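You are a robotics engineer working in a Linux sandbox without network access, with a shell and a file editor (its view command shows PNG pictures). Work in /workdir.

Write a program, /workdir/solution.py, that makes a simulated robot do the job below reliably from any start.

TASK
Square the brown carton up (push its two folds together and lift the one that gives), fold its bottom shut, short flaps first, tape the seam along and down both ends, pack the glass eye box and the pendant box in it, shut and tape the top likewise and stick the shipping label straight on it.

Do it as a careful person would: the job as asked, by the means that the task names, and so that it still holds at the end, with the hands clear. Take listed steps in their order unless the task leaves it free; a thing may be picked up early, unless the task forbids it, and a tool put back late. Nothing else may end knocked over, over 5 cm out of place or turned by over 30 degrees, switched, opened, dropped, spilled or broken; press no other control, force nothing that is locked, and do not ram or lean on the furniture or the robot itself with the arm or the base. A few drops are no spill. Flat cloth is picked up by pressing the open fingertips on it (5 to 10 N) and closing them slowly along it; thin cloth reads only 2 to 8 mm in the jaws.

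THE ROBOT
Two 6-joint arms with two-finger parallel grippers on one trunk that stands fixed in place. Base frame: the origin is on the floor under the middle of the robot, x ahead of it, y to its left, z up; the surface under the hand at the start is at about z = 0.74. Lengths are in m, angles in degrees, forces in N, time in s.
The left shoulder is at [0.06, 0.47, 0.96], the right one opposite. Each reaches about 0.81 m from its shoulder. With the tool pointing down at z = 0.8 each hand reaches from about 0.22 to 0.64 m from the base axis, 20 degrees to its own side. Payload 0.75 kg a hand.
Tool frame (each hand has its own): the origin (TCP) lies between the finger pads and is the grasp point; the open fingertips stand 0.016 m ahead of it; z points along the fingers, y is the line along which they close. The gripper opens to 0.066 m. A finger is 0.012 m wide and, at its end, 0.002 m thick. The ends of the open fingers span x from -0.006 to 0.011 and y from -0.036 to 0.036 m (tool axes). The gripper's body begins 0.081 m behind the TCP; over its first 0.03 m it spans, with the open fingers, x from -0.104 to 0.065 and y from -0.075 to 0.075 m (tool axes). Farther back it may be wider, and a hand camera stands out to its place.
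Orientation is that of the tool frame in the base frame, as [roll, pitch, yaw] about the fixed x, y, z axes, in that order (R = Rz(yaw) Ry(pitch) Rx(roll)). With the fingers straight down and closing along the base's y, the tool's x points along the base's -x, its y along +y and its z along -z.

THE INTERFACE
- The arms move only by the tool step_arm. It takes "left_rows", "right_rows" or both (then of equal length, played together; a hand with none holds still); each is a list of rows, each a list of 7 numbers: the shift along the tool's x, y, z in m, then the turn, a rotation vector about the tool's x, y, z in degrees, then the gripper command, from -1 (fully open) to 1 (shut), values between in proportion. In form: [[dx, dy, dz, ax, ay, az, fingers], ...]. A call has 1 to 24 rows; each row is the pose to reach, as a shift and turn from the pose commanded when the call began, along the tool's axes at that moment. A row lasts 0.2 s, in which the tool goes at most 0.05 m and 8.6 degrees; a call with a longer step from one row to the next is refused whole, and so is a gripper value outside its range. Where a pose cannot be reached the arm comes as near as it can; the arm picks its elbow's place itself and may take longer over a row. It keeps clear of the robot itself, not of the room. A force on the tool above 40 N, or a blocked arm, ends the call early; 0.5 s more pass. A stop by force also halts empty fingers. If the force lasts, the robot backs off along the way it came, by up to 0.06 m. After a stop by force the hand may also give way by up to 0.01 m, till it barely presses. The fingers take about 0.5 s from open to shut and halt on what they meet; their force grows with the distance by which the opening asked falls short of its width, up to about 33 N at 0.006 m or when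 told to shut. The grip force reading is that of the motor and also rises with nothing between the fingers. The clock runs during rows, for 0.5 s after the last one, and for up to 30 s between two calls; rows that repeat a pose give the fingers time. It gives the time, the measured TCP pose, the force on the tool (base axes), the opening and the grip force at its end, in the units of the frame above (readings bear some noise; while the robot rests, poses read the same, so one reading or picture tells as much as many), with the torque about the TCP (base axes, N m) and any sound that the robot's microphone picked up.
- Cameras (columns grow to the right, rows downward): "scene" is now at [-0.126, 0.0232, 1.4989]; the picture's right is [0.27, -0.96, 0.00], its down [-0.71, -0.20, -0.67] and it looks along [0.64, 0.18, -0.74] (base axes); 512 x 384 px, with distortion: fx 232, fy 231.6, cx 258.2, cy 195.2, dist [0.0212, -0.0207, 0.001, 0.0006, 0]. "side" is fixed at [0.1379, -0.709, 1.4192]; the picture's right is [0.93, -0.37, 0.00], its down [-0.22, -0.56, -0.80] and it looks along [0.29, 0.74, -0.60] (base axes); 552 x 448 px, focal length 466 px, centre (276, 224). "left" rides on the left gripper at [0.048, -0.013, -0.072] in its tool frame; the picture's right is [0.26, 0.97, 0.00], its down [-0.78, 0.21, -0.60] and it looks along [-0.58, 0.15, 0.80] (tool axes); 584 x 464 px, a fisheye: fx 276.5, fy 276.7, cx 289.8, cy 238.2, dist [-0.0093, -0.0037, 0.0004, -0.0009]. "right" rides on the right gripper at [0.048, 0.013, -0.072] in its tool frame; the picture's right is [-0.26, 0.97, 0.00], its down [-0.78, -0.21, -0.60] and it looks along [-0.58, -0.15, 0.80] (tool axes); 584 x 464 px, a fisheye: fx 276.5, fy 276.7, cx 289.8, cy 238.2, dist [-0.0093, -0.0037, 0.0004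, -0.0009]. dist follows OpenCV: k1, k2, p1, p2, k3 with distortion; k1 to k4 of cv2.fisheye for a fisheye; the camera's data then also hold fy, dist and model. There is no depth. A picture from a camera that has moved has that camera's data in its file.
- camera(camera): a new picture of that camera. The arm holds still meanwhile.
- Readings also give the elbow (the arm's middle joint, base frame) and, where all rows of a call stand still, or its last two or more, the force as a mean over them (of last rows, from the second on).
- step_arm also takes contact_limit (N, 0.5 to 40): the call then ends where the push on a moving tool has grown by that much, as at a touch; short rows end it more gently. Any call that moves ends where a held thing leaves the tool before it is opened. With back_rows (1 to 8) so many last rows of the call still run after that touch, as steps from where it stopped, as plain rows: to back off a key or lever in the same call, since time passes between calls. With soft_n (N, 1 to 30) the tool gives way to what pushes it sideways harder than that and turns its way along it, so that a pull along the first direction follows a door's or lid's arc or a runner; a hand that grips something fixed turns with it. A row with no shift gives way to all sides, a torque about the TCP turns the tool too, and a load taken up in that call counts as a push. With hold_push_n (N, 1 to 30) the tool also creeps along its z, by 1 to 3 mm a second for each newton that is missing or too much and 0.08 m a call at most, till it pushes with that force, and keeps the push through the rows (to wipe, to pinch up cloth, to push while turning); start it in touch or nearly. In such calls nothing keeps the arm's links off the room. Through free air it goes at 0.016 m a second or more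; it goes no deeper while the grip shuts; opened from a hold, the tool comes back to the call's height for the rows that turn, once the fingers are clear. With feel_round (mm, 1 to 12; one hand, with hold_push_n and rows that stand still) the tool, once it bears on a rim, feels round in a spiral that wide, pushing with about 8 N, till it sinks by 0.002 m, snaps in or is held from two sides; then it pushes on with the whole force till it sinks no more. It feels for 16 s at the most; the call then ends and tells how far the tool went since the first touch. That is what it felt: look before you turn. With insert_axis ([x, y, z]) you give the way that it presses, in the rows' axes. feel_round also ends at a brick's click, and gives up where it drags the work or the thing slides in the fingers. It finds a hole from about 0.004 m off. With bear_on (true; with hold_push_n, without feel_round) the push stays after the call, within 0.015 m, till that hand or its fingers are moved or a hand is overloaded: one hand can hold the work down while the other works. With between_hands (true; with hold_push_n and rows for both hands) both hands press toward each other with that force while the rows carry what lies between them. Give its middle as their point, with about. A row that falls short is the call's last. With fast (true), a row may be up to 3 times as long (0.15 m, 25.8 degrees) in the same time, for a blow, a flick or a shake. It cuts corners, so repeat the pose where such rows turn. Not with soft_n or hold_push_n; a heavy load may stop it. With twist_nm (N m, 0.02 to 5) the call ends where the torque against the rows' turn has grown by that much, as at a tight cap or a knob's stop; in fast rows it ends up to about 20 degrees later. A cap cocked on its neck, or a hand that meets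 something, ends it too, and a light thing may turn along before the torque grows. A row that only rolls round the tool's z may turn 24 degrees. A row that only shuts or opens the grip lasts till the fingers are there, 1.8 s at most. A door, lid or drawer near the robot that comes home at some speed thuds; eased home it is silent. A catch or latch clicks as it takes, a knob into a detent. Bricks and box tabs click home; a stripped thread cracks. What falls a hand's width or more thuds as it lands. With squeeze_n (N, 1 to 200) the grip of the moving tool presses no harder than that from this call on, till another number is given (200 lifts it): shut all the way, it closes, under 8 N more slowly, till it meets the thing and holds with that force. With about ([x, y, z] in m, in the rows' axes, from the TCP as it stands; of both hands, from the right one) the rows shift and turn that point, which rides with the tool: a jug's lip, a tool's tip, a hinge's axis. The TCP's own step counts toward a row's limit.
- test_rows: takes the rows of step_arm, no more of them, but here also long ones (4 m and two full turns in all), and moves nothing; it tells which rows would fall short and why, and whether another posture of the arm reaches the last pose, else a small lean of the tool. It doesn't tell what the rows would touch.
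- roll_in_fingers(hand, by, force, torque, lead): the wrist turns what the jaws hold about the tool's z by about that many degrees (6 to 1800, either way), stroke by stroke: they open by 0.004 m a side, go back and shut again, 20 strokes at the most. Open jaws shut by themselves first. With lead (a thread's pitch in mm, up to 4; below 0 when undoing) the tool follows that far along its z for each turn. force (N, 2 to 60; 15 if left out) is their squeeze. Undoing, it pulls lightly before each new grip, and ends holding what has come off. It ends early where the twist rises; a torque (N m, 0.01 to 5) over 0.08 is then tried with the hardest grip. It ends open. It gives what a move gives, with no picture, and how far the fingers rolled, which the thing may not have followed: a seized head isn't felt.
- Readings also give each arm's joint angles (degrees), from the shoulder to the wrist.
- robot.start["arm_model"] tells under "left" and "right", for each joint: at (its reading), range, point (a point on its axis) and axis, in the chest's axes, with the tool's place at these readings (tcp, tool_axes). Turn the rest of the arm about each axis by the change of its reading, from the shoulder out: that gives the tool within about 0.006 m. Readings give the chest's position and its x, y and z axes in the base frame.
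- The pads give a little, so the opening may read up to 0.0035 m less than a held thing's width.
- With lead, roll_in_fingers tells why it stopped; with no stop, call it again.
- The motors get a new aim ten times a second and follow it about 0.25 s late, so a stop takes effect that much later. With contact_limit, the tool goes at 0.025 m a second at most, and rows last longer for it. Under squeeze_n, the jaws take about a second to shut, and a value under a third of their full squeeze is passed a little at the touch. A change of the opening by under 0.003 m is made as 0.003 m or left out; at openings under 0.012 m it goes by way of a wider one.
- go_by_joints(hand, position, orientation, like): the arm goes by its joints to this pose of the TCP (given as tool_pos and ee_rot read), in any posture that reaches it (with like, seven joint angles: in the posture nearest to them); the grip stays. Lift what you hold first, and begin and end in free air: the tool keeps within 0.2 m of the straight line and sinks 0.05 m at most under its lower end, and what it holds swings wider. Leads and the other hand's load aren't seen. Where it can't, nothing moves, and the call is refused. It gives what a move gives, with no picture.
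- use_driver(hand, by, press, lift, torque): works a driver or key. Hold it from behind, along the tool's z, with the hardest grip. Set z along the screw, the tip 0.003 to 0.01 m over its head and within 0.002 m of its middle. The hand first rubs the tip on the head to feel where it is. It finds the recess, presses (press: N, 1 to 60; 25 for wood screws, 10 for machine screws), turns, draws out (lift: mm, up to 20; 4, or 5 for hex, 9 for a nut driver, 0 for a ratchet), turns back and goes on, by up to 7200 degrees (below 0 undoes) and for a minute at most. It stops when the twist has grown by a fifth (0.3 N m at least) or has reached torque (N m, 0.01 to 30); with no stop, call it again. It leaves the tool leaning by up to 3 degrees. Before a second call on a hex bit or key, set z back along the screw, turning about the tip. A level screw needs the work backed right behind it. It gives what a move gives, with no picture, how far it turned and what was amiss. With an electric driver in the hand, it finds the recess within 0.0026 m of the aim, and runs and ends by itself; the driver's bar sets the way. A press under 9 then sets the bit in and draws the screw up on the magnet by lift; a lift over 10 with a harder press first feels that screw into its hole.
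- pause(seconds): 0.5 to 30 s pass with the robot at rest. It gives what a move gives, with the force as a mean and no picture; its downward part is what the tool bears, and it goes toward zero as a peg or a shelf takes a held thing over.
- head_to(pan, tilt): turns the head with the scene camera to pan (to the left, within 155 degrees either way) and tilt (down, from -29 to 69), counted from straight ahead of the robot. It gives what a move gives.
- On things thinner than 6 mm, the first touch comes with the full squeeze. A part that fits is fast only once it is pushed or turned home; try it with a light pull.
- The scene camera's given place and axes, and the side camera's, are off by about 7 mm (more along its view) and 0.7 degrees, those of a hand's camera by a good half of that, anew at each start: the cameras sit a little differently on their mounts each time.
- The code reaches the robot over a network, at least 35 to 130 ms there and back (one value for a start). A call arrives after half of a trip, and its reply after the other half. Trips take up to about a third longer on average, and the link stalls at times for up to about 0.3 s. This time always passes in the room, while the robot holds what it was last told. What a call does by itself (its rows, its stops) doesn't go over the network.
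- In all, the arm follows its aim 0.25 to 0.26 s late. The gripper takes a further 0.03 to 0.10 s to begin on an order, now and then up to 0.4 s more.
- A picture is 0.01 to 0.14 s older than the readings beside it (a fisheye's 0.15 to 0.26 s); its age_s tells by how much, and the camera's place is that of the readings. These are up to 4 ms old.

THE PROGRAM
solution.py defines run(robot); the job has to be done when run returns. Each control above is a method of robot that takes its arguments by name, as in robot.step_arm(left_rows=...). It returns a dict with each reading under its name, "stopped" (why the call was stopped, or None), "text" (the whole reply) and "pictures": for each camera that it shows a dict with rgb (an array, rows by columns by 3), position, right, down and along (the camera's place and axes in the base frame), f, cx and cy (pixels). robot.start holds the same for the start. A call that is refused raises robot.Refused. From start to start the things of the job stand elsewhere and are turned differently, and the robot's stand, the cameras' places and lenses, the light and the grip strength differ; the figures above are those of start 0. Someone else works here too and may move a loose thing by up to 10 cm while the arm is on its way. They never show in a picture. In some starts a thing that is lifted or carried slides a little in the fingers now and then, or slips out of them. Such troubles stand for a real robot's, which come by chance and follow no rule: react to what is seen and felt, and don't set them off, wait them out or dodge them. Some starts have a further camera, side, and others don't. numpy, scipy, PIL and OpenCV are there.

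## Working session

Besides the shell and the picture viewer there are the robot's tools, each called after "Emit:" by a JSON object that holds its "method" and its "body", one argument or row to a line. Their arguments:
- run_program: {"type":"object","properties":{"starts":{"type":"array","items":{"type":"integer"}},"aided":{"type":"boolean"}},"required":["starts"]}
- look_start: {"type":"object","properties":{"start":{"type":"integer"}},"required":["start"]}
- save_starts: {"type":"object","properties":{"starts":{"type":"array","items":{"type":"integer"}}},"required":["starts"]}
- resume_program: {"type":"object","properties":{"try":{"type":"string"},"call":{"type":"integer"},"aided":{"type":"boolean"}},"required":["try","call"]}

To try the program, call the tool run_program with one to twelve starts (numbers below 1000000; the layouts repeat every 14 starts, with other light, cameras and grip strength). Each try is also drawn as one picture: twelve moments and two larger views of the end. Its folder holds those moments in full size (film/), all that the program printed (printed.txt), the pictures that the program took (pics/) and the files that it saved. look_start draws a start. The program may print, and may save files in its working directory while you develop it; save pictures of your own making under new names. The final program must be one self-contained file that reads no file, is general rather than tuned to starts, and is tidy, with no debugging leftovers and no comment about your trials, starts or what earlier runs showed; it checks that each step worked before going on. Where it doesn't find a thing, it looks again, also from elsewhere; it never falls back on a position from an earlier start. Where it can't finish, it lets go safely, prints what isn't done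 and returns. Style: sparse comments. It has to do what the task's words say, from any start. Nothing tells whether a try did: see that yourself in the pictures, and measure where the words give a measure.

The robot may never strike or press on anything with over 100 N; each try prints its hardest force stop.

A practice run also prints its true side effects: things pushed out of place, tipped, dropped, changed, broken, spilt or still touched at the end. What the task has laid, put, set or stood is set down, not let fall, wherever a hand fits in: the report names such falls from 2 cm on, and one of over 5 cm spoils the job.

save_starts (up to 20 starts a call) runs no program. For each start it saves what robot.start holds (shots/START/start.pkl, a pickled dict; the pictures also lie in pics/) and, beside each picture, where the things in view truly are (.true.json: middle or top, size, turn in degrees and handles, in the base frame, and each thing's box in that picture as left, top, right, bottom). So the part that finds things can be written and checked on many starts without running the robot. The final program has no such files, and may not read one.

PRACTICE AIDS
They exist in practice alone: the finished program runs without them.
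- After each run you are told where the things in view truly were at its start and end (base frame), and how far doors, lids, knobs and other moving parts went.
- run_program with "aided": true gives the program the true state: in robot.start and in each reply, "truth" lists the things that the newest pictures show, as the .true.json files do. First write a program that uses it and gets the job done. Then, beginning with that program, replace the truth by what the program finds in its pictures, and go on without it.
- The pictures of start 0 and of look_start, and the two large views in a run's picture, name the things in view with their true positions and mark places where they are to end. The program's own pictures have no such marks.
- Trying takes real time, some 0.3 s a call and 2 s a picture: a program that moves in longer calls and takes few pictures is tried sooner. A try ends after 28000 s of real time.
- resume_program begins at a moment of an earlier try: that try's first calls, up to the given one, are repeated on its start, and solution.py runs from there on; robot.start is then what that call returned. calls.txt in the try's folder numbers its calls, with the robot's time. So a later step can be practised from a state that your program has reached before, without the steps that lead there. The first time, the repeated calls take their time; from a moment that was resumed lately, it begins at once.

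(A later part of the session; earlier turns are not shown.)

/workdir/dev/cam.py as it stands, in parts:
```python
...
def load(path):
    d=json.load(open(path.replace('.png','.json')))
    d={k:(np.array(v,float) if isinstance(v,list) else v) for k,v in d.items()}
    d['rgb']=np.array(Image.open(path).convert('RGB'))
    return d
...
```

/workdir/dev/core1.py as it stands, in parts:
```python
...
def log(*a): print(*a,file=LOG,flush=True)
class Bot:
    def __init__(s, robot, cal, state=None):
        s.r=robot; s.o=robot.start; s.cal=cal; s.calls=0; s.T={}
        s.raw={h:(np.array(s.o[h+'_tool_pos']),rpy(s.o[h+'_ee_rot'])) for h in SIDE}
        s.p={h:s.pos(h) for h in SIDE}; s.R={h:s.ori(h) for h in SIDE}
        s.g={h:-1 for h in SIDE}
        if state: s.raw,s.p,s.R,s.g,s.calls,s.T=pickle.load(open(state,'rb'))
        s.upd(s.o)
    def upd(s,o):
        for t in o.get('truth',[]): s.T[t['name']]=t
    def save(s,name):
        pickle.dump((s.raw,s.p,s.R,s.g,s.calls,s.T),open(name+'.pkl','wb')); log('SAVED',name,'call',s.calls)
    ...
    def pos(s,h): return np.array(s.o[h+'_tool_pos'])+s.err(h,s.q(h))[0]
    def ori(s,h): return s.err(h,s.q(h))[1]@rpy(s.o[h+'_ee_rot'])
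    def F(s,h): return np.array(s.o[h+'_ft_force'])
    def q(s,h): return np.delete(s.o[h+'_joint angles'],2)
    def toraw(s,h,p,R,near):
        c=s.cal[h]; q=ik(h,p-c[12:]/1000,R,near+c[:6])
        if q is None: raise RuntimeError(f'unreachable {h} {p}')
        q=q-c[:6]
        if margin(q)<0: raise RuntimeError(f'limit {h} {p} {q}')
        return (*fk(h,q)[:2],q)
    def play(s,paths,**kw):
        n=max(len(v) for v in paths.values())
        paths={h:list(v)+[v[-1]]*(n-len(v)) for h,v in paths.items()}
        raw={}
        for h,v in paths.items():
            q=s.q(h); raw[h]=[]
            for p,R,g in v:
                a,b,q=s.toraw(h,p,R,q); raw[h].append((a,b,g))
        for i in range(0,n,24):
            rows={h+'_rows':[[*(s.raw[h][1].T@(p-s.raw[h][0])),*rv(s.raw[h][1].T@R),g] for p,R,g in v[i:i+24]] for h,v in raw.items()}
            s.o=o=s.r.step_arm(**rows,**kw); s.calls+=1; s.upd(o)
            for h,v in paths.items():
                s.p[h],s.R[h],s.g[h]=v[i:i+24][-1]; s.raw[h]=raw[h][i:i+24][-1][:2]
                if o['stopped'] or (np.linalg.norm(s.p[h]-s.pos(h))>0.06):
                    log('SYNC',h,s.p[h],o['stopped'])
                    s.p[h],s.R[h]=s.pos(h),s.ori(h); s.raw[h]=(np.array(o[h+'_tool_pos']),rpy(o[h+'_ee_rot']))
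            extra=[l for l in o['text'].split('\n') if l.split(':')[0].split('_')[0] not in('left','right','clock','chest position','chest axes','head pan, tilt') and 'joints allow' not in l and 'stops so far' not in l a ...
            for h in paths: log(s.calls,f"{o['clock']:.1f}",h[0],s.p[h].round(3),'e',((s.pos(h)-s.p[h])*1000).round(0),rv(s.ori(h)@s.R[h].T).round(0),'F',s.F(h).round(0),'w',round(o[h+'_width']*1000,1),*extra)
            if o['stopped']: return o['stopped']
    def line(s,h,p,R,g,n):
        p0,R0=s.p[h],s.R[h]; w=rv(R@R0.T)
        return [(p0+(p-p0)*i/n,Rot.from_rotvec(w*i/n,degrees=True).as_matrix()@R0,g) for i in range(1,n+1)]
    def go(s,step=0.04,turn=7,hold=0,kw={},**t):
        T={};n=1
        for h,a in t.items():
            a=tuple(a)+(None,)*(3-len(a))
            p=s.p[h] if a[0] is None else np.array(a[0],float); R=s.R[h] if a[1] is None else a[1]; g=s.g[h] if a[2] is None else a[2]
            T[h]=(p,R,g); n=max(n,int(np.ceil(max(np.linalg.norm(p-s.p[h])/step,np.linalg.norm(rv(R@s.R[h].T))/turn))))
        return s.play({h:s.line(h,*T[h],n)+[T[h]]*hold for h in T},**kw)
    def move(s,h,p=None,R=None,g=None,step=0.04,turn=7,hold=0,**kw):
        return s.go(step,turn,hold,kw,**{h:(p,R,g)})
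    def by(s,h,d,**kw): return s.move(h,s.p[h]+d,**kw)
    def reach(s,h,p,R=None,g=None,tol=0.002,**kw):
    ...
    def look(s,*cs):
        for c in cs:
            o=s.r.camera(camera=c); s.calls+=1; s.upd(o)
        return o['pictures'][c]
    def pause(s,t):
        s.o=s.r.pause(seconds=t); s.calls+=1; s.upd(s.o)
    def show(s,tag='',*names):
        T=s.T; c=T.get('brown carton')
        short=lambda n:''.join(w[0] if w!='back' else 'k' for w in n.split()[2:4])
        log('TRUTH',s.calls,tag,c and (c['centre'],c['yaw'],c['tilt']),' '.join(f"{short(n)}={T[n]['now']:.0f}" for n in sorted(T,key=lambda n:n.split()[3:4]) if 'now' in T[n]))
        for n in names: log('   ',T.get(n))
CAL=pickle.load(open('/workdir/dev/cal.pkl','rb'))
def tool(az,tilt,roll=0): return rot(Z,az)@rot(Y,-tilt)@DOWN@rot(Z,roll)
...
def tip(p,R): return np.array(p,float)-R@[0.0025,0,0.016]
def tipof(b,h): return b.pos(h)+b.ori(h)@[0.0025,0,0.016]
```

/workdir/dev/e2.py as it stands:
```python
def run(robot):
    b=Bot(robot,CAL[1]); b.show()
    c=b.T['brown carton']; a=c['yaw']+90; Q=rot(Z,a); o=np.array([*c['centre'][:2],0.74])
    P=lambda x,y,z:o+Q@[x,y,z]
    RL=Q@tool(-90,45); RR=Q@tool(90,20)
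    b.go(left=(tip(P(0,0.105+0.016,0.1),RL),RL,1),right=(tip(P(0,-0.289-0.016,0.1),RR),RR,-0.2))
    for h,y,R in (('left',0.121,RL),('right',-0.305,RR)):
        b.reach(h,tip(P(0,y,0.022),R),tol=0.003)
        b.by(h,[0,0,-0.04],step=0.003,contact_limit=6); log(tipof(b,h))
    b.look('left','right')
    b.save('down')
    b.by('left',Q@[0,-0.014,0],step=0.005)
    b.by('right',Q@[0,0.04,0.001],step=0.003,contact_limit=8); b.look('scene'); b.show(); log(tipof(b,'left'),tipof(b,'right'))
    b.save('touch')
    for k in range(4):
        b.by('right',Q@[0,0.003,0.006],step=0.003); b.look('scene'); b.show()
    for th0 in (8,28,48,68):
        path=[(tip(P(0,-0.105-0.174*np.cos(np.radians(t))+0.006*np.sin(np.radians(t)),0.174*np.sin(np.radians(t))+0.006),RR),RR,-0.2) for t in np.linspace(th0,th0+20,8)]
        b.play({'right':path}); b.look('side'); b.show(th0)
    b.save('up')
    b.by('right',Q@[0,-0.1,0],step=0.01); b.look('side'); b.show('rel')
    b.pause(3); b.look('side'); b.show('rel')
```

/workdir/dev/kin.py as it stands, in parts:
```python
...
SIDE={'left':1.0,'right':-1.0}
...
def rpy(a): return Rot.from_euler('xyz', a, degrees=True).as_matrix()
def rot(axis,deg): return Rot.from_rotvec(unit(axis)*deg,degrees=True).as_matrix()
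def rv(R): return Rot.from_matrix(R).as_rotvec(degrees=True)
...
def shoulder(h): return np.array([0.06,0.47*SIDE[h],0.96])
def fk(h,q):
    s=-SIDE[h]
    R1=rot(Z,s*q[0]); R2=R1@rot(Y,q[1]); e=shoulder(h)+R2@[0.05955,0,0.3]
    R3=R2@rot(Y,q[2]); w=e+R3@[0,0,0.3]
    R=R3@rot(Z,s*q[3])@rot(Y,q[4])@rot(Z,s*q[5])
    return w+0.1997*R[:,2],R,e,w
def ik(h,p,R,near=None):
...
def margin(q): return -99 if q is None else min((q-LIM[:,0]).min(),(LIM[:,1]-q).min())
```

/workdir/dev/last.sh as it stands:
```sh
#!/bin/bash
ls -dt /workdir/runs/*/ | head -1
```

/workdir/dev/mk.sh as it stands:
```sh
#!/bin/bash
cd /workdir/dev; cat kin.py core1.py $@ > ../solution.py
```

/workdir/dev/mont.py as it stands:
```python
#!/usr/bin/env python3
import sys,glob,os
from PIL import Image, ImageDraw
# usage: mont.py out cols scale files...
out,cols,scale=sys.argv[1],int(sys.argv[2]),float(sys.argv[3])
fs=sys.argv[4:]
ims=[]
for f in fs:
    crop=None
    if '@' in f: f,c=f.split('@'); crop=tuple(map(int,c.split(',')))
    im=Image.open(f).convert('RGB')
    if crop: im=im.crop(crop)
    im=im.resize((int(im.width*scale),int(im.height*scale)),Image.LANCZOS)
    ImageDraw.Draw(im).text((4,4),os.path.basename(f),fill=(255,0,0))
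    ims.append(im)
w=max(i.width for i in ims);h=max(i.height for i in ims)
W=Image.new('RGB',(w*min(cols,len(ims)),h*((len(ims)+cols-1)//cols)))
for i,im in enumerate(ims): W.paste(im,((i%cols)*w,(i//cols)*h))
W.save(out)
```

View /workdir/tmp/m.png

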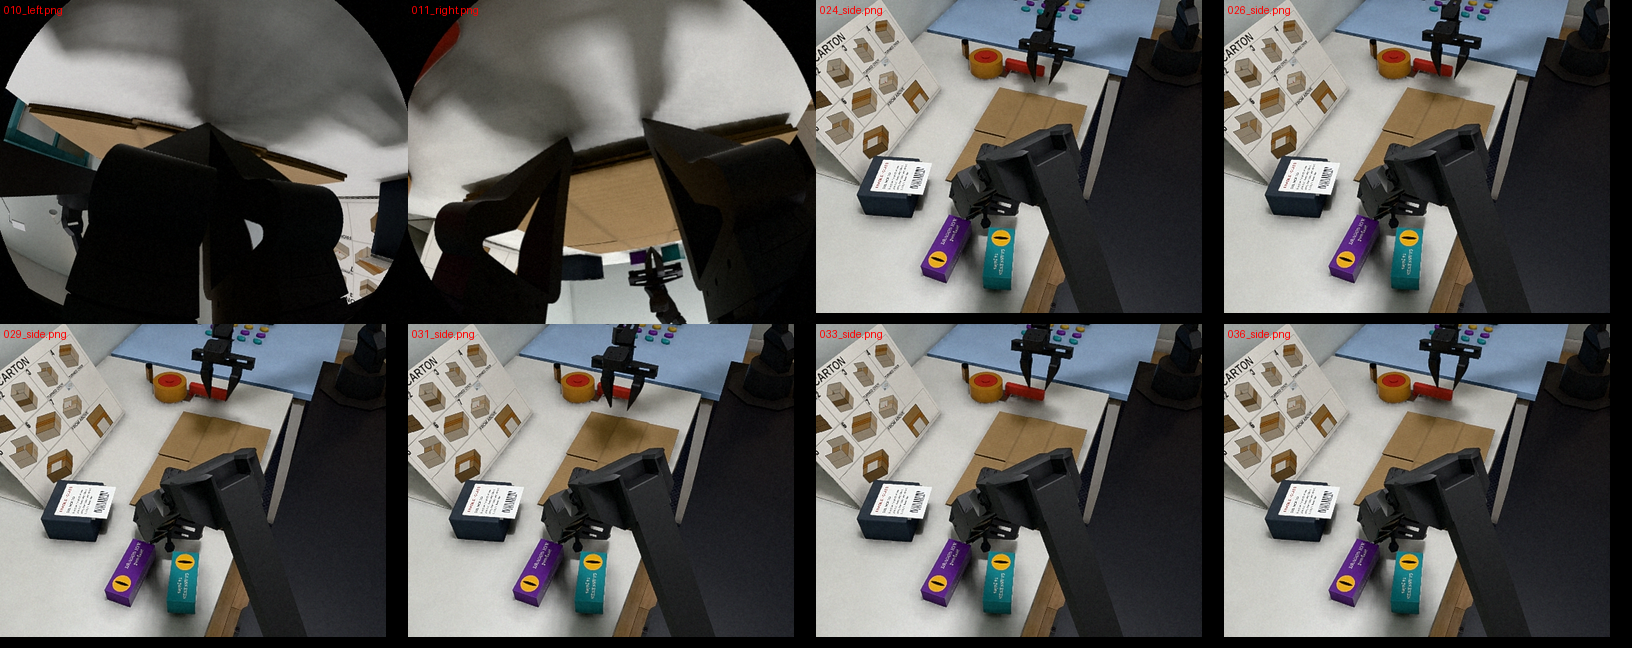

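```bash
cd /workdir; cat > tmp/a.py <<'EOF'
import sys; sys.path.insert(0,'/workdir/dev')
from fit0 import *
np.set_printoptions(precision=2,suppress=True,linewidth=200)
def grav(h,q):
    def U(q):
        p,R,e,w=fk(h,q); s=shoulder(h)
        return 9.81*(0.8*(0.3*s[2]+0.7*e[2])+0.75*(e[2]+w[2])/2+0.75*(w[2]+0.09*R[2,2]-0.015*R[2,0]))
    return np.array([-(U(q+0.01*np.eye(6)[i])-U(q))/np.radians(0.01) for i in range(6)])
for s in (0,1,3):
    T_,data=pickle.load(open(f'/workdir/runs/003_start{s}/cal.pkl','rb'))
    for h in ('right','left'):
        D=[d for d in data if d[0]==h]; E=[];S=[];G=[]
        for a,b in zip(D[:-1],D[1:]):
            qm=np.delete(b[2][h+'_joint angles'],2); qc=ik(h,b[3],b[4],qm)
            w=rv(b[4]@a[4].T); qs=[ik(h,a[3]+(b[3]-a[3])*t,Rot.from_rotvec(w*t,degrees=True).as_matrix()@a[4],qm) for t in np.linspace(0.6,1,9)]
            o=np.zeros(6)
            for u,v in zip(qs[:-1],qs[1:]): o=np.clip(o+(v-u)/0.7,-1,1)
            E.append(qm-qc);S.append(o);G.append(grav(h,qm))
        E,S,G=map(np.array,(E,S,G)); out=[]
        for j in range(6):
            A=np.c_[S[:,j],G[:,j]] if j in(1,2) else S[:,j:j+1]
            x=np.linalg.lstsq(A,E[:,j],rcond=None)[0]; out.append(f'{x} r{np.std(A@x-E[:,j]):.2f}')
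        print(s,h[0],*out)
        if s==3 and h=='left': print(np.c_[E[:,1],S[:,1],G[:,1],E[:,2],S[:,2],G[:,2],E[:,4],S[:,4],G[:,4]])
EOF
python3 tmp/a.py
```

```text
0 r [-0.09] r0.19 [-0.52  0.01] r0.24 [-0.43  0.09] r0.32 [0.11] r0.33 [-0.35] r0.31 [-0.15] r0.30
0 l [-0.03] r0.16 [-0.76  0.11] r0.50 [-0.59 -0.03] r0.45 [-0.2] r0.27 [-0.22] r0.27 [-0.19] r0.30
1 r [-0.07] r0.19 [-0.57  0.03] r0.19 [-0.29  0.01] r0.13 [0.06] r0.35 [-0.18] r0.26 [-0.06] r0.33
1 l [0.] r0.10 [-0.54  0.12] r0.40 [-0.08 -0.15] r0.78 [-0.19] r0.24 [-0.03] r0.37 [-0.18] r0.27
3 r [-0.12] r0.10 [-0.56  0.04] r0.23 [-0.33  0.01] r0.31 [-0.04] r0.19 [-0.07] r0.25 [-0.15] r0.26
3 l [-0.03] r0.13 [-0.61  0.13] r0.57 [ 0.2  -0.15] r1.16 [-0.34] r0.23 [0.08] r0.62 [-0.27] r0.28
[[ 1.25 -1.    7.4  -0.26  1.    3.34  0.08 -1.    0.13]
 [ 1.62 -1.    7.82 -0.73  1.    3.34  0.83 -1.    0.16]
 [ 1.75  1.    9.29 -3.68 -1.    3.41  1.98  1.    0.14]
 [ 1.83 -0.8   8.34 -0.36  1.    3.19  0.4  -1.   -0.25]
 [ 1.23 -1.    6.08 -0.25  1.    2.97  0.61 -1.   -0.08]
 [ 1.36  1.    8.85 -2.73 -1.    3.23  1.44  1.    0.13]
 [-0.33  1.    7.66  0.28  1.    2.94 -0.07  1.   -0.28]
 [ 0.1   0.83  7.32  0.7  -1.    3.32 -0.28  1.    0.15]
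 [ 1.64 -1.    8.05 -0.35  1.    3.59  0.48 -1.    0.23]
 [ 1.46 -1.    7.24 -0.26  1.    3.35 -0.35  1.    0.09]
 [-0.51  1.    7.66  1.   -1.    3.35 -0.24 -1.    0.27]
 [ 0.26  1.    9.12 -0.02 -1.    3.59  0.24  1.    0.34]
 [ 1.3   1.    9.04 -0.4  -0.44  3.75  0.25  0.47  0.42]
 [ 1.55 -1.    6.95 -0.39  1.    3.5   0.21  1.    0.31]
 [-0.44  1.    7.64  0.38 -1.    3.47  0.05  1.    0.32]]
```

```bash
cd /workdir; python3 - <<'EOF'
s=open('dev/core1.py').read()
a=s.index("    def toraw"); b=s.index("    def line")
new='''    def play(s,paths,**kw):
        n=max(len(v) for v in paths.values())
        paths={h:list(v)+[v[-1]]*(n-len(v)) for h,v in paths.items()}
        raw={}
        for h,v in paths.items():
            c=s.cal[h]; raw[h]=[]; fr=s.fr[h]
            q=ik(h,s.p[h]-c[12:]/1000,s.R[h],s.q(h)+c[:6])
            if q is None: q=s.q(h)+c[:6]
            for p,R,g in v:
                q2=ik(h,p-c[12:]/1000,R,q)
                if q2 is None or margin(q2-c[:6])<0: raise RuntimeError(f'limit {h} {p} {q2}')
                fr=np.clip(fr+(q2-q)/0.15,-1,1); q=q2
                _,_,e,w=fk(h,q); tau=(7.9*np.hypot(*(e-shoulder(h))[:2])*1.17+11*np.hypot(*(w-shoulder(h))[:2]))
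                ff=fr*[0.08,0.075*tau,0.35,0.1,0.15,0.15]-[0,SAG[h]*tau,0,0,0,0]
                raw[h].append((*fk(h,q-c[:6]+ff)[:2],g,fr))
        for i in range(0,n,24):
            rows={h+'_rows':[[*(s.raw[h][1].T@(p-s.raw[h][0])),*rv(s.raw[h][1].T@R),g] for p,R,g,_ in v[i:i+24]] for h,v in raw.items()}
            s.o=o=s.r.step_arm(**rows,**kw); s.calls+=1; s.upd(o); why=o['stopped']
            for h,v in paths.items():
                old=s.raw[h]; s.p[h],s.R[h],s.g[h]=v[i:i+24][-1]; s.raw[h]=raw[h][i:i+24][-1][:2]; s.fr[h]=raw[h][i:i+24][-1][3]
                if why or (np.linalg.norm(s.p[h]-s.pos(h))>0.08):
                    s.p[h],s.R[h]=s.pos(h),s.ori(h); s.raw[h]=m=(np.array(o[h+'_tool_pos']),rpy(o[h+'_ee_rot'])); s.fr[h]=np.zeros(6)
                    if why and "row's line" in why:
                        k=i+int(why.split('row ')[1].split()[0].strip(':,'))-1
                        a=raw[h][k-1] if k>i else old; z=raw[h][k]; d=z[0]-a[0]
                        t=(m[0]-a[0])@d/(d@d+1e-12); s.raw[h]=(a[0]+t*d,z[1]); s.R[h]=v[k][1]; s.fr[h]=z[3]
            extra=[l for l in o['text'].split('\\n') if l.split(':')[0].split('_')[0] not in('left','right','clock','chest position','chest axes','head pan, tilt') and 'joints allow' not in l and 'stops so far' not in l]
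            extra=[l.replace("the force on the tool changed by as much as was asked; the commanded pose now lies on the row's line, as far along as the tool got",'TOUCH') for l in extra]
            for h in paths: log(s.calls,f"{o['clock']:.0f}",h[0],s.p[h].round(3),'e',((s.pos(h)-s.p[h])*1000).round().astype(int),rv(s.ori(h)@s.R[h].T).round().astype(int),'F',s.F(h).round().astype(int),'w',round(o[h+'_width']*1000,1),*extra)
            if why: return why
'''
s=s[:a]+new+s[b:]
s=s.replace("s.g={h:-1 for h in SIDE}","s.g={h:-1 for h in SIDE}; s.fr={h:np.zeros(6) for h in SIDE}")
s=s.replace("s.raw,s.p,s.R,s.g,s.calls,s.T","s.raw,s.p,s.R,s.g,s.calls,s.T,s.fr")
s=s.replace("step=0.04,turn=7","step=0.032,turn=6")
s=s.replace("CAL=pickle","SAG={'left':0.11,'right':0.03}\nCAL=pickle")
open('dev/core1.py','w').write(s)
s=open('dev/e2.py').read()
s=s.replace("log(tipof(b,h))\n","log(tipof(b,h)); b.by(h,[0,0,0.002])\n")
open('dev/e2.py','w').write(s)
EOF
dev/mk.sh e2.py
```

```text
(no output)
```

Emit:
{"method": "run_program", "body": {
  "starts": [1],
  "aided": true
}}

```text
start 1: the program ran to its end; ended at 40 s after 34 calls; force stops 0; side effects: carton left is still touched; picture: runs/007_start1/film.png
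truly, at the start (base frame, m): brown carton middle [0.39, -0.009, 0.742], turned -88.0 degrees; glass eye box middle [0.313, 0.257, 0.765], turned 107.0 degrees; brown carton inside top [0.352, -0.01, 0.836], turned -88.0 degrees; pendant box middle [0.423, 0.271, 0.76], turned -88.0 degrees; shipping label middle [0.579, 0.175, 0.815], turned -74.0 degrees; brown carton left bottom flap middle [0.303, 0.001, 0.749], turned to 0.0 degrees (shut 90.0, open 0.0); brown carton front bottom flap middle [0.299, -0.012, 0.742], turned to 0.0 degrees (shut 90.0, open 0.0); brown carton left wall middle [0.389, 0.004, 0.749], turned to 2.0 degrees (shut 90.0, open 0.0); brown carton back bottom flap middle [0.306, -0.197, 0.752], turned to 0.0 degrees (shut 90.0, open 0.0); brown carton back wall middle [0.396, -0.193, 0.752], turned to 178.0 degrees (shut 90.0, open 0.0); brown carton left top flap middle [0.475, 0.007, 0.749], turned to 0.0 degrees (shut 90.0, open 0.0); brown carton front top flap middle [0.48, -0.005, 0.742], turned to 0.0 degrees (shut 90.0, open 0.0); brown carton back top flap middle [0.486, -0.19, 0.752], turned to 0.0 degrees (shut 90.0, open 0.0); label feeder middle [0.604, 0.182, 0.777], turned -74.0 degrees
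truly, at the end (base frame, m): brown carton middle [0.391, -0.005, 0.742], turned -89.0 degrees; glass eye box middle [0.313, 0.257, 0.765], turned 107.0 degrees; brown carton inside top [0.354, -0.005, 0.836], turned -89.0 degrees; pendant box middle [0.423, 0.271, 0.76], turned -88.0 degrees; shipping label middle [0.579, 0.175, 0.815], turned -74.0 degrees; brown carton left wall middle [0.391, 0.008, 0.749], turned to 2.0 degrees (shut 90.0, open 0.0); brown carton left bottom flap middle [0.305, 0.006, 0.749], turned to 0.0 degrees (shut 90.0, open 0.0); brown carton left top flap middle [0.477, 0.009, 0.749], turned to 0.0 degrees (shut 90.0, open 0.0); brown carton front bottom flap middle [0.301, -0.006, 0.742], turned to -0.0 degrees (shut 90.0, open 0.0); brown carton front top flap middle [0.481, -0.003, 0.742], turned to -0.0 degrees (shut 90.0, open 0.0); brown carton back wall middle [0.394, -0.19, 0.752], turned to 178.0 degrees (shut 90.0, open 0.0); brown carton back top flap middle [0.484, -0.188, 0.752], turned to 0.0 degrees (shut 90.0, open 0.0); brown carton back bottom flap middle [0.304, -0.191, 0.752], turned to 0.0 degrees (shut 90.0, open 0.0); brown carton right bottom flap middle [0.308, -0.204, 0.745], turned to -0.0 degrees (shut 90.0, open 0.0); label feeder middle [0.604, 0.182, 0.777], turned -74.0 degrees; red tape gun middle [0.58, -0.384, 0.769], turned -1.0 degrees
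truly, parts that move: brown carton left bottom flap turns from 90 (shut) to 0 (open) degrees: 0 at the start, 0 to 0 on the way, 0 at the end; brown carton front bottom flap turns from 90 (shut) to 0 (open) degrees: 0 at the start, 0 to 0 on the way, -0 at the end; brown carton left wall turns from 90 (shut) to 0 (open) degrees: 2 at the start, 2 to 2 on the way, 2 at the end; brown carton back bottom flap turns from 90 (shut) to 0 (open) degrees: 0 at the start, 0 to 0 on the way, 0 at the end; brown carton back wall turns from 90 (shut) to 0 (open) degrees: 178 at the start, 178 to 178 on the way, 178 at the end; brown carton left top flap turns from 90 (shut) to 0 (open) degrees: 0 at the start, 0 to 0 on the way, 0 at the end; brown carton front top flap turns from 90 (shut) to 0 (open) degrees: 0 at the start, 0 to 0 on the way, -0 at the end; brown carton back top flap turns from 90 (shut) to 0 (open) degrees: 0 at the start, 0 to 0 on the way, 0 at the end
```

```bash
cd /workdir; cd $(dev/last.sh); pwd; cat log.txt; /workdir/dev/mont.py /workdir/tmp/m.png 3 0.8 $(ls pics/*side.png | grep -v 000_)
```

```text
/workdir/runs/007_start1
TRUTH 0  ([0.39, -0.009, 0.742], -88.0, 0) lb=0 fb=0 kb=0 lt=0 ft=0 kt=0 lw=2 kw=178
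1 4 l [0.385 0.121 0.853] e [ 0 -1  5] [0 0 0] F [-4  2  1] w 0.0
1 4 r [ 0.401 -0.317  0.856] e [-1  1  2] [1 0 0] F [-4 -1  0] w 39.9
2 5 l [0.385 0.121 0.775] e [ 0 -2  6] [ 0 -1  0] F [-2  2  2] w 0.0
3 6 l [0.385 0.123 0.771] e [ 2 -3  6] [ 0 -1  0] F [-1  2  3] w 0.0
4 8 l [0.387 0.121 0.756] e [0 0 0] [0 0 0] F [-2  3  5] w 0.0 stopped in row 9 (left hand): TOUCH
[0.387  0.1109 0.7433]
5 9 l [0.387 0.121 0.758] e [0 0 0] [0 0 0] F [ 0  0 -3] w 0.0
6 10 r [ 0.401 -0.317  0.778] e [-1  2  3] [1 0 0] F [1 0 2] w 39.9
7 11 r [ 0.401 -0.318  0.776] e [-1  3  2] [1 0 0] F [1 0 1] w 39.9
8 14 r [ 0.4   -0.316  0.758] e [0 0 0] [1 0 0] F [-1  0  6] w 39.5 stopped in row 10 (right hand): TOUCH
[ 0.3999 -0.3132  0.7423]
9 15 r [ 0.4   -0.316  0.76 ] e [-1  2 -2] [1 0 0] F [ 1  0 -3] w 39.9
SAVED down call 11
12 16 l [0.387 0.107 0.758] e [ 1  5 -2] [0 1 1] F [-5  5  5] w 0.0
13 19 r [ 0.403 -0.302  0.761] e [0 0 0] [0 0 0] F [-1  0  1] w 39.9 stopped in row 11 (right hand): TOUCH
TRUTH 14  ([0.391, -0.005, 0.742], -89.0, 0) lb=0 fb=0 kb=0 rb=-0 lt=0 ft=0 kt=0 rt=-0 lw=2 kw=178 rw=2
[0.3887 0.101  0.7434] [ 0.4025 -0.299   0.7449]
SAVED touch call 14
15 20 r [ 0.402 -0.299  0.767] e [-1 -3 -3] [ 0  0 -1] F [ 0 -2 -3] w 39.9
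TRUTH 16  ([0.391, -0.005, 0.742], -89.0, 0) lb=0 fb=0 kb=0 rb=-0 lt=0 ft=0 kt=0 rt=-0 lw=2 kw=178 rw=2
17 22 r [ 0.402 -0.296  0.773] e [-1 -1 -2] [1 0 0] F [ 0  0 -2] w 39.9
TRUTH 18  ([0.391, -0.005, 0.742], -89.0, 0) lb=0 fb=0 kb=0 rb=-0 lt=0 ft=0 kt=0 rt=-0 lw=2 kw=178 rw=2
19 23 r [ 0.402 -0.293  0.779] e [-1 -1 -2] [1 0 0] F [ 0  0 -3] w 39.9
TRUTH 20  ([0.391, -0.005, 0.742], -89.0, 0) lb=0 fb=0 kb=0 rb=-0 lt=0 ft=0 kt=0 rt=-0 lw=2 kw=178 rw=2
21 24 r [ 0.402 -0.29   0.785] e [-1 -2 -3] [ 0  0 -1] F [ 0  0 -3] w 39.9
TRUTH 22  ([0.391, -0.005, 0.742], -89.0, 0) lb=0 fb=0 kb=0 rb=-0 lt=0 ft=0 kt=0 rt=-0 lw=2 kw=178 rw=2
23 26 r [ 0.399 -0.268  0.844] e [-1 -2 -3] [ 0  1 -1] F [ 0  0 -3] w 39.9
TRUTH 24 8 ([0.391, -0.005, 0.742], -89.0, 0) lb=0 fb=-0 kb=0 rb=-0 lt=0 ft=0 kt=0 rt=-0 lw=2 kw=178 rw=2
25 29 r [ 0.398 -0.229  0.891] e [-1 -3 -3] [0 0 0] F [ 0 -1 -3] w 39.9
TRUTH 26 28 ([0.391, -0.005, 0.742], -89.0, 0) lb=0 fb=-0 kb=0 rb=-0 lt=0 ft=0 kt=0 rt=-0 lw=2 kw=178 rw=2
27 31 r [ 0.396 -0.177  0.923] e [ 0 -3  0] [0 0 0] F [-3 -2  0] w 39.9
TRUTH 28 48 ([0.391, -0.005, 0.742], -89.0, 0) lb=0 fb=-0 kb=0 rb=-0 lt=0 ft=0 kt=0 rt=-0 lw=2 kw=178 rw=2
29 33 r [ 0.394 -0.117  0.936] e [ 1 -4  0] [0 0 0] F [-4 -2  0] w 39.9
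TRUTH 30 68 ([0.391, -0.005, 0.742], -89.0, 0) lb=0 fb=-0 kb=0 rb=-0 lt=0 ft=0 kt=0 rt=-0 lw=2 kw=178 rw=2
SAVED up call 30
31 36 r [ 0.397 -0.217  0.936] e [ 1 -2 -3] [0 1 0] F [ 4  2 -1] w 39.9
TRUTH 32 rel ([0.391, -0.005, 0.742], -89.0, 0) lb=0 fb=-0 kb=0 rb=-0 lt=0 ft=-0 kt=0 rt=-0 lw=2 kw=178 rw=2
TRUTH 34 rel ([0.391, -0.005, 0.742], -89.0, 0) lb=0 fb=-0 kb=0 rb=-0 lt=0 ft=-0 kt=0 rt=-0 lw=2 kw=178 rw=2
```

View /workdir/tmp/m.png

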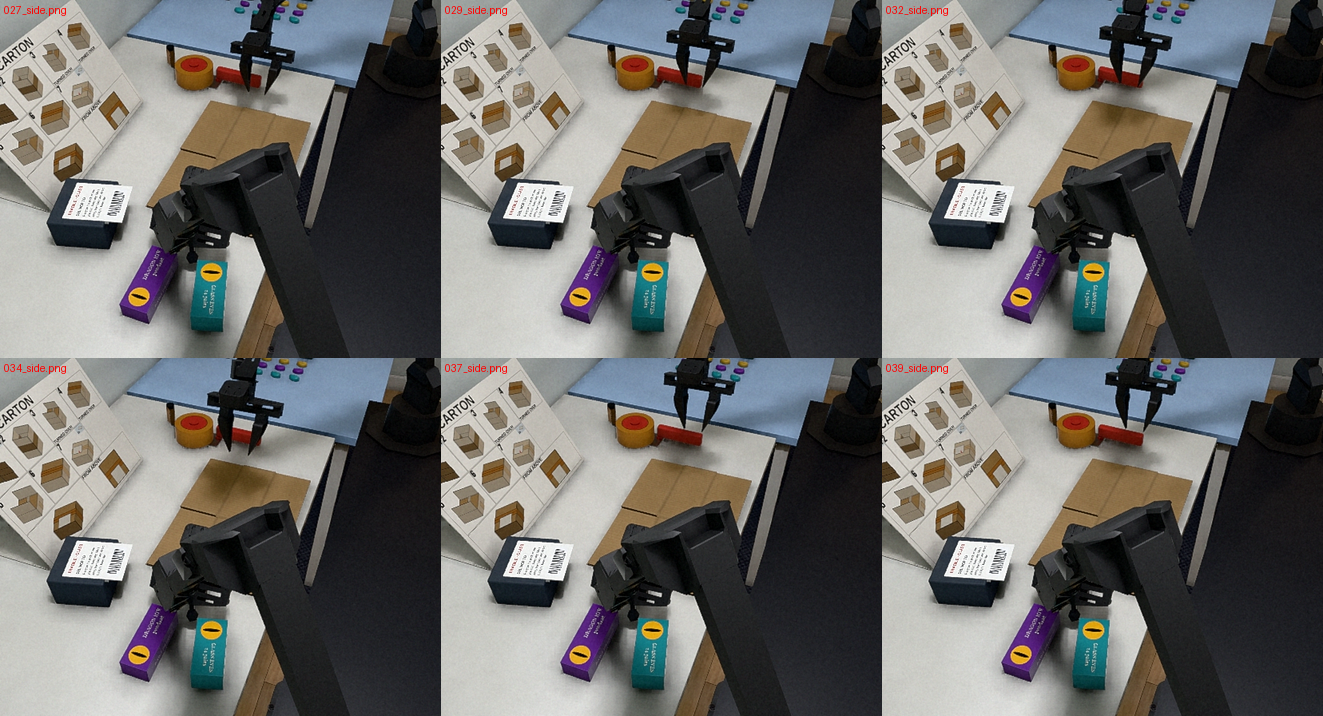

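```bash
cd /workdir; cat > dev/e2.py <<'EOF'
def run(robot):
    b=Bot(robot,CAL[1],'/workdir/runs/007_start1/touch.pkl'); b.show()
    c=b.T['brown carton']; a=c['yaw']+90; Q=rot(Z,a); o=np.array([*c['centre'][:2],0.74])
    P=lambda x,y,z:o+Q@[x,y,z]
    RR=b.R['right']
    for k in range(2):
        b.by('right',Q@[0,0.007,0.0],step=0.003); log(b.F('left'))
    for k in range(3):
        b.by('right',Q@[0,0.001,0.008],step=0.003); b.look('scene'); b.show(); log(b.F('left'))
    for th0 in (8,28,48,68):
        path=[(tip(P(0,-0.105-0.170*np.cos(np.radians(t))-0.004*np.sin(np.radians(t)),0.170*np.sin(np.radians(t))+0.004),RR),RR,-0.2) for t in np.linspace(th0,th0+20,8)]
        b.play({'right':path}); b.look('side'); b.show(th0)
    b.save('up')
    b.by('right',Q@[0,-0.1,0],step=0.01); b.look('side'); b.show('rel')
    b.pause(3); b.look('side'); b.show('rel')
EOF
dev/mk.sh e2.py; ls runs
```

```text
002_start0
003_start0
003_start1
003_start3
004_start0
005_start0
006_start1
007_start1
```

Emit:
{"method": "resume_program", "body": {
  "try": "007_start1",
  "call": 14,
  "aided": true
}}

```text
start 1: the program ran to its end; ended at 41 s after 20 calls; force stops 0; side effects: none; picture: runs/008_start1/film.png
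truly, at the start (base frame, m): brown carton middle [0.39, -0.009, 0.742], turned -88.0 degrees; glass eye box middle [0.313, 0.257, 0.765], turned 107.0 degrees; brown carton inside top [0.352, -0.01, 0.836], turned -88.0 degrees; pendant box middle [0.423, 0.271, 0.76], turned -88.0 degrees; shipping label middle [0.579, 0.175, 0.815], turned -74.0 degrees; brown carton left bottom flap middle [0.303, 0.001, 0.749], turned to 0.0 degrees (shut 90.0, open 0.0); brown carton front bottom flap middle [0.299, -0.012, 0.742], turned to 0.0 degrees (shut 90.0, open 0.0); brown carton left wall middle [0.389, 0.004, 0.749], turned to 2.0 degrees (shut 90.0, open 0.0); brown carton back bottom flap middle [0.306, -0.197, 0.752], turned to 0.0 degrees (shut 90.0, open 0.0); brown carton back wall middle [0.396, -0.193, 0.752], turned to 178.0 degrees (shut 90.0, open 0.0); brown carton left top flap middle [0.475, 0.007, 0.749], turned to 0.0 degrees (shut 90.0, open 0.0); brown carton front top flap middle [0.48, -0.005, 0.742], turned to 0.0 degrees (shut 90.0, open 0.0); brown carton back top flap middle [0.486, -0.19, 0.752], turned to 0.0 degrees (shut 90.0, open 0.0); label feeder middle [0.604, 0.182, 0.777], turned -74.0 degrees
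truly, at the end (base frame, m): brown carton middle [0.397, -0.005, 0.742], turned -89.0 degrees; glass eye box middle [0.313, 0.257, 0.765], turned 107.0 degrees; brown carton inside top [0.36, -0.006, 0.836], turned -89.0 degrees; pendant box middle [0.423, 0.271, 0.76], turned -88.0 degrees; shipping label middle [0.579, 0.175, 0.815], turned -74.0 degrees; brown carton left wall middle [0.396, 0.009, 0.764], turned to 11.2 degrees (shut 90.0, open 0.0); brown carton left bottom flap middle [0.31, 0.007, 0.764], turned to -0.0 degrees (shut 90.0, open 0.0); brown carton left top flap middle [0.483, 0.011, 0.764], turned to 0.0 degrees (shut 90.0, open 0.0); brown carton front bottom flap middle [0.307, -0.007, 0.742], turned to 0.4 degrees (shut 90.0, open 0.0); brown carton back wall middle [0.401, -0.187, 0.781], turned to 168.8 degrees (shut 90.0, open 0.0); brown carton front top flap middle [0.487, -0.003, 0.742], turned to 0.0 degrees (shut 90.0, open 0.0); brown carton right wall middle [0.401, -0.202, 0.76], turned to 11.2 degrees (shut 90.0, open 0.0); brown carton back bottom flap middle [0.311, -0.189, 0.781], turned to 0.0 degrees (shut 90.0, open 0.0); brown carton back top flap middle [0.491, -0.185, 0.781], turned to 0.0 degrees (shut 90.0, open 0.0); brown carton right bottom flap middle [0.315, -0.203, 0.76], turned to -0.0 degrees (shut 90.0, open 0.0); brown carton right top flap middle [0.487, -0.2, 0.76], turned to -0.0 degrees (shut 90.0, open 0.0)
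truly, parts that move: brown carton left bottom flap turns from 90 (shut) to 0 (open) degrees: 0 at the start, 0 to 0 on the way, -0 at the end; brown carton front bottom flap turns from 90 (shut) to 0 (open) degrees: 0 at the start, 0 to 0.4 on the way, 0.4 at the end; brown carton left wall turns from 90 (shut) to 0 (open) degrees: 2 at the start, 2 to 84.8 on the way, 11.2 at the end; brown carton back bottom flap turns from 90 (shut) to 0 (open) degrees: 0 at the start, 0 to 0 on the way, 0 at the end; brown carton back wall turns from 90 (shut) to 0 (open) degrees: 178 at the start, 95.2 to 178 on the way, 168.8 at the end; brown carton left top flap turns from 90 (shut) to 0 (open) degrees: 0 at the start, 0 to 0 on the way, 0 at the end; brown carton front top flap turns from 90 (shut) to 0 (open) degrees: 0 at the start, 0 to 0 on the way, 0 at the end; brown carton back top flap turns from 90 (shut) to 0 (open) degrees: 0 at the start, 0 to 0 on the way, 0 at the end
```

```bash
cd /workdir; cd $(dev/last.sh); pwd; cat log.txt; /workdir/dev/mont.py /workdir/tmp/m.png 3 0.8 $(ls pics/*side.png | grep -v 000_)
```

```text
/workdir/runs/008_start1
TRUTH 14  ([0.391, -0.005, 0.742], -89.0, 0) lb=0 fb=0 kb=0 rb=-0 lt=0 ft=0 kt=0 rt=-0 lw=2 kw=178 rw=2
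15 20 r [ 0.402 -0.295  0.761] e [ 2 -6  1] [ 1  0 -1] F [-3 -4  2] w 39.9
[-0.6  1.3  1.8]
16 21 r [ 0.402 -0.288  0.761] e [  4 -11   0] [ 0  0 -1] F [-2 -6  2] w 39.9
[-0.4  3.3  1.4]
17 22 r [ 0.402 -0.287  0.769] e [  4 -11  -4] [ 0  0 -2] F [ 1 -5 -4] w 39.9
TRUTH 18  ([0.393, -0.001, 0.742], -90.0, 0) lb=0 fb=0 kb=0 rb=-0 lt=0 ft=0 kt=0 rt=-0 lw=2 kw=178 rw=2
[-0.7  3.8  3.7]
19 24 r [ 0.402 -0.286  0.777] e [  4 -12  -4] [ 0  0 -2] F [ 1 -5 -3] w 39.9
TRUTH 20  ([0.394, -0.001, 0.744], -90.0, 1) lb=0 fb=0 kb=0 rb=-0 lt=0 ft=0 kt=0 rt=-0 lw=2 kw=178 rw=2
[-0.7  3.9  2. ]
21 25 r [ 0.402 -0.285  0.785] e [  3 -12  -5] [ 0  0 -1] F [ 1 -6 -4] w 39.9
TRUTH 22  ([0.395, 0.0, 0.746], -89.0, 2) lb=0 fb=0 kb=0 rb=-0 lt=0 ft=0 kt=0 rt=-0 lw=2 kw=178 rw=2
[-0.9  5.1  3.7]
23 27 r [ 0.396 -0.265  0.84 ] e [  7 -23  -4] [-1  0 -2] F [  0 -10  -2] w 39.9
TRUTH 24 8 ([0.396, 0.003, 0.761], -90.0, 11) lb=0 fb=0 kb=0 rb=-0 lt=0 ft=0 kt=0 rt=-0 lw=2 kw=178 rw=2
25 30 r [ 0.395 -0.23   0.886] e [  7 -16  -1] [ 0  0 -2] F [ 0 -6  2] w 39.9
TRUTH 26 28 ([0.398, 0.002, 0.742], -90.0, 0) lb=-0 fb=0 kb=0 rb=-0 lt=-0 ft=0 kt=0 rt=-0 lw=44 kw=137 rw=44
27 32 r [ 0.394 -0.18   0.918] e [ 12 -14   7] [ 0 -1 -2] F [-2 -8  8] w 39.9
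TRUTH 28 48 ([0.398, 0.001, 0.742], -90.0, 0) lb=-0 fb=0 kb=0 rb=-0 lt=0 ft=0 kt=0 rt=-0 lw=64 kw=116 rw=64
29 34 r [ 0.393 -0.123  0.93 ] e [12 -7 15] [ 2 -1 -2] F [-1 -4 14] w 39.9
TRUTH 30 68 ([0.398, 0.001, 0.742], -90.0, 0) lb=-0 fb=0 kb=0 rb=-0 lt=0 ft=0 kt=0 rt=-0 lw=85 kw=95 rw=85
SAVED up call 30
31 37 r [ 0.395 -0.223  0.93 ] e [ 0 -3 -3] [0 1 0] F [ 4  2 -2] w 39.9
TRUTH 32 rel ([0.397, -0.005, 0.742], -89.0, 0) lb=-0 fb=0 kb=0 rb=-0 lt=0 ft=0 kt=0 rt=-0 lw=11 kw=169 rw=85
TRUTH 34 rel ([0.397, -0.005, 0.742], -89.0, 0) lb=-0 fb=0 kb=0 rb=-0 lt=0 ft=0 kt=0 rt=-0 lw=11 kw=169 rw=85
```

View /workdir/tmp/m.png

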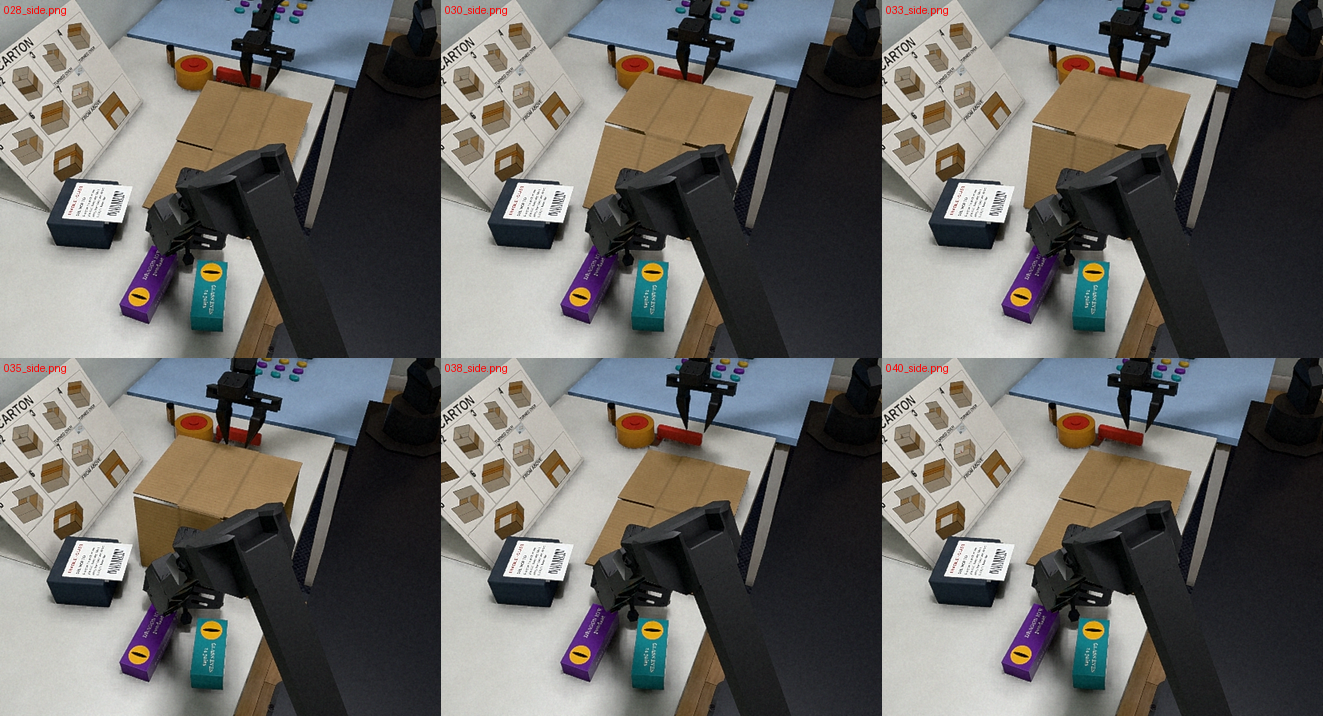

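```bash
cd /workdir; sed -n '13,16p;29,31p' runs/008_start1/calls.txt; cat > dev/e2.py <<'EOF'
def run(robot):
    b=Bot(robot,CAL[1],'/workdir/runs/008_start1/up.pkl'); b.show()
    c=b.T['brown carton']; a=c['yaw']+90; Q=rot(Z,a); o=np.array([*c['centre'][:2],0.74])
    P=lambda x,y,z:o+Q@[x,y,z]
    RR=b.R['right']
    b.by('right',[0,0,0.004])
    b.by('left',[0,0.07,0.03]); b.look('scene'); b.show()
    b.by('left',[0,0.05,0.1])
    for th0 in (88,98,108,118):
        path=[(tip(P(0,-0.105-0.177*np.cos(np.radians(t))-0.004*np.sin(np.radians(t)),0.177*np.sin(np.radians(t))+0.004),RR),RR,-0.2) for t in np.linspace(th0,th0+10,5)]
        b.play({'right':path}); b.look('side'); b.show(th0)
    b.save('over')
    b.by('right',Q@[0,-0.02,0.04],step=0.01); b.look('side'); b.show('rel')
    b.by('right',Q@[0,-0.1,0.04],step=0.01); b.look('side'); b.show('rel')
    b.pause(3); b.look('scene'); b.show('rel')
EOF
dev/mk.sh e2.py
```

```text
13 18.8 s step_arm
14 18.9 s camera
15 20.1 s step_arm
16 21.3 s step_arm
29 34.3 s step_arm
30 34.4 s camera
31 37.2 s step_arm
```

Emit:
{"method": "resume_program", "body": {
  "try": "008_start1",
  "call": 30,
  "aided": true
}}

```text
start 1: the program ran to its end; ended at 53 s after 18 calls; force stops 0; side effects: none; picture: runs/009_start1/film.png
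truly, at the start (base frame, m): brown carton middle [0.39, -0.009, 0.742], turned -88.0 degrees; glass eye box middle [0.313, 0.257, 0.765], turned 107.0 degrees; brown carton inside top [0.352, -0.01, 0.836], turned -88.0 degrees; pendant box middle [0.423, 0.271, 0.76], turned -88.0 degrees; shipping label middle [0.579, 0.175, 0.815], turned -74.0 degrees; brown carton left bottom flap middle [0.303, 0.001, 0.749], turned to 0.0 degrees (shut 90.0, open 0.0); brown carton front bottom flap middle [0.299, -0.012, 0.742], turned to 0.0 degrees (shut 90.0, open 0.0); brown carton left wall middle [0.389, 0.004, 0.749], turned to 2.0 degrees (shut 90.0, open 0.0); brown carton back bottom flap middle [0.306, -0.197, 0.752], turned to 0.0 degrees (shut 90.0, open 0.0); brown carton back wall middle [0.396, -0.193, 0.752], turned to 178.0 degrees (shut 90.0, open 0.0); brown carton left top flap middle [0.475, 0.007, 0.749], turned to 0.0 degrees (shut 90.0, open 0.0); brown carton front top flap middle [0.48, -0.005, 0.742], turned to 0.0 degrees (shut 90.0, open 0.0); brown carton back top flap middle [0.486, -0.19, 0.752], turned to 0.0 degrees (shut 90.0, open 0.0); label feeder middle [0.604, 0.182, 0.777], turned -74.0 degrees
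truly, at the end (base frame, m): brown carton middle [0.394, 0.001, 0.742], turned -88.0 degrees; glass eye box middle [0.313, 0.257, 0.765], turned 107.0 degrees; brown carton inside top [0.357, -0.001, 0.836], turned -88.0 degrees; pendant box middle [0.423, 0.271, 0.76], turned -88.0 degrees; shipping label middle [0.579, 0.175, 0.815], turned -74.0 degrees; brown carton back wall middle [0.398, -0.107, 0.896], turned to 125.6 degrees (shut 90.0, open 0.0); brown carton back top flap middle [0.488, -0.104, 0.896], turned to 0.0 degrees (shut 90.0, open 0.0); brown carton back bottom flap middle [0.308, -0.11, 0.896], turned to 0.0 degrees (shut 90.0, open 0.0); brown carton right wall middle [0.4, -0.16, 0.818], turned to 54.4 degrees (shut 90.0, open 0.0); brown carton right top flap middle [0.486, -0.157, 0.818], turned to -0.0 degrees (shut 90.0, open 0.0); brown carton right bottom flap middle [0.314, -0.163, 0.818], turned to -0.0 degrees (shut 90.0, open 0.0); brown carton left wall middle [0.393, 0.053, 0.82], turned to 54.4 degrees (shut 90.0, open 0.0); brown carton left bottom flap middle [0.307, 0.05, 0.82], turned to -0.0 degrees (shut 90.0, open 0.0); brown carton left top flap middle [0.479, 0.056, 0.82], turned to 0.7 degrees (shut 90.0, open 0.0); label feeder middle [0.604, 0.182, 0.777], turned -74.0 degrees; brown carton front top flap middle [0.485, 0.004, 0.742], turned to 0.0 degrees (shut 90.0, open 0.0)
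truly, parts that move: brown carton left bottom flap turns from 90 (shut) to 0 (open) degrees: 0 at the start, 0 to 0 on the way, -0 at the end; brown carton front bottom flap turns from 90 (shut) to 0 (open) degrees: 0 at the start, 0 to 0.5 on the way, 0.5 at the end; brown carton left wall turns from 90 (shut) to 0 (open) degrees: 2 at the start, 2 to 128.8 on the way, 54.4 at the end; brown carton back bottom flap turns from 90 (shut) to 0 (open) degrees: 0 at the start, 0 to 0 on the way, 0 at the end; brown carton back wall turns from 90 (shut) to 0 (open) degrees: 178 at the start, 51.2 to 178 on the way, 125.6 at the end; brown carton left top flap turns from 90 (shut) to 0 (open) degrees: 0 at the start, 0 to 0.7 on the way, 0.7 at the end; brown carton front top flap turns from 90 (shut) to 0 (open) degrees: 0 at the start, 0 to 0 on the way, 0 at the end; brown carton back top flap turns from 90 (shut) to 0 (open) degrees: 0 at the start, 0 to 0 on the way, 0 at the end
```

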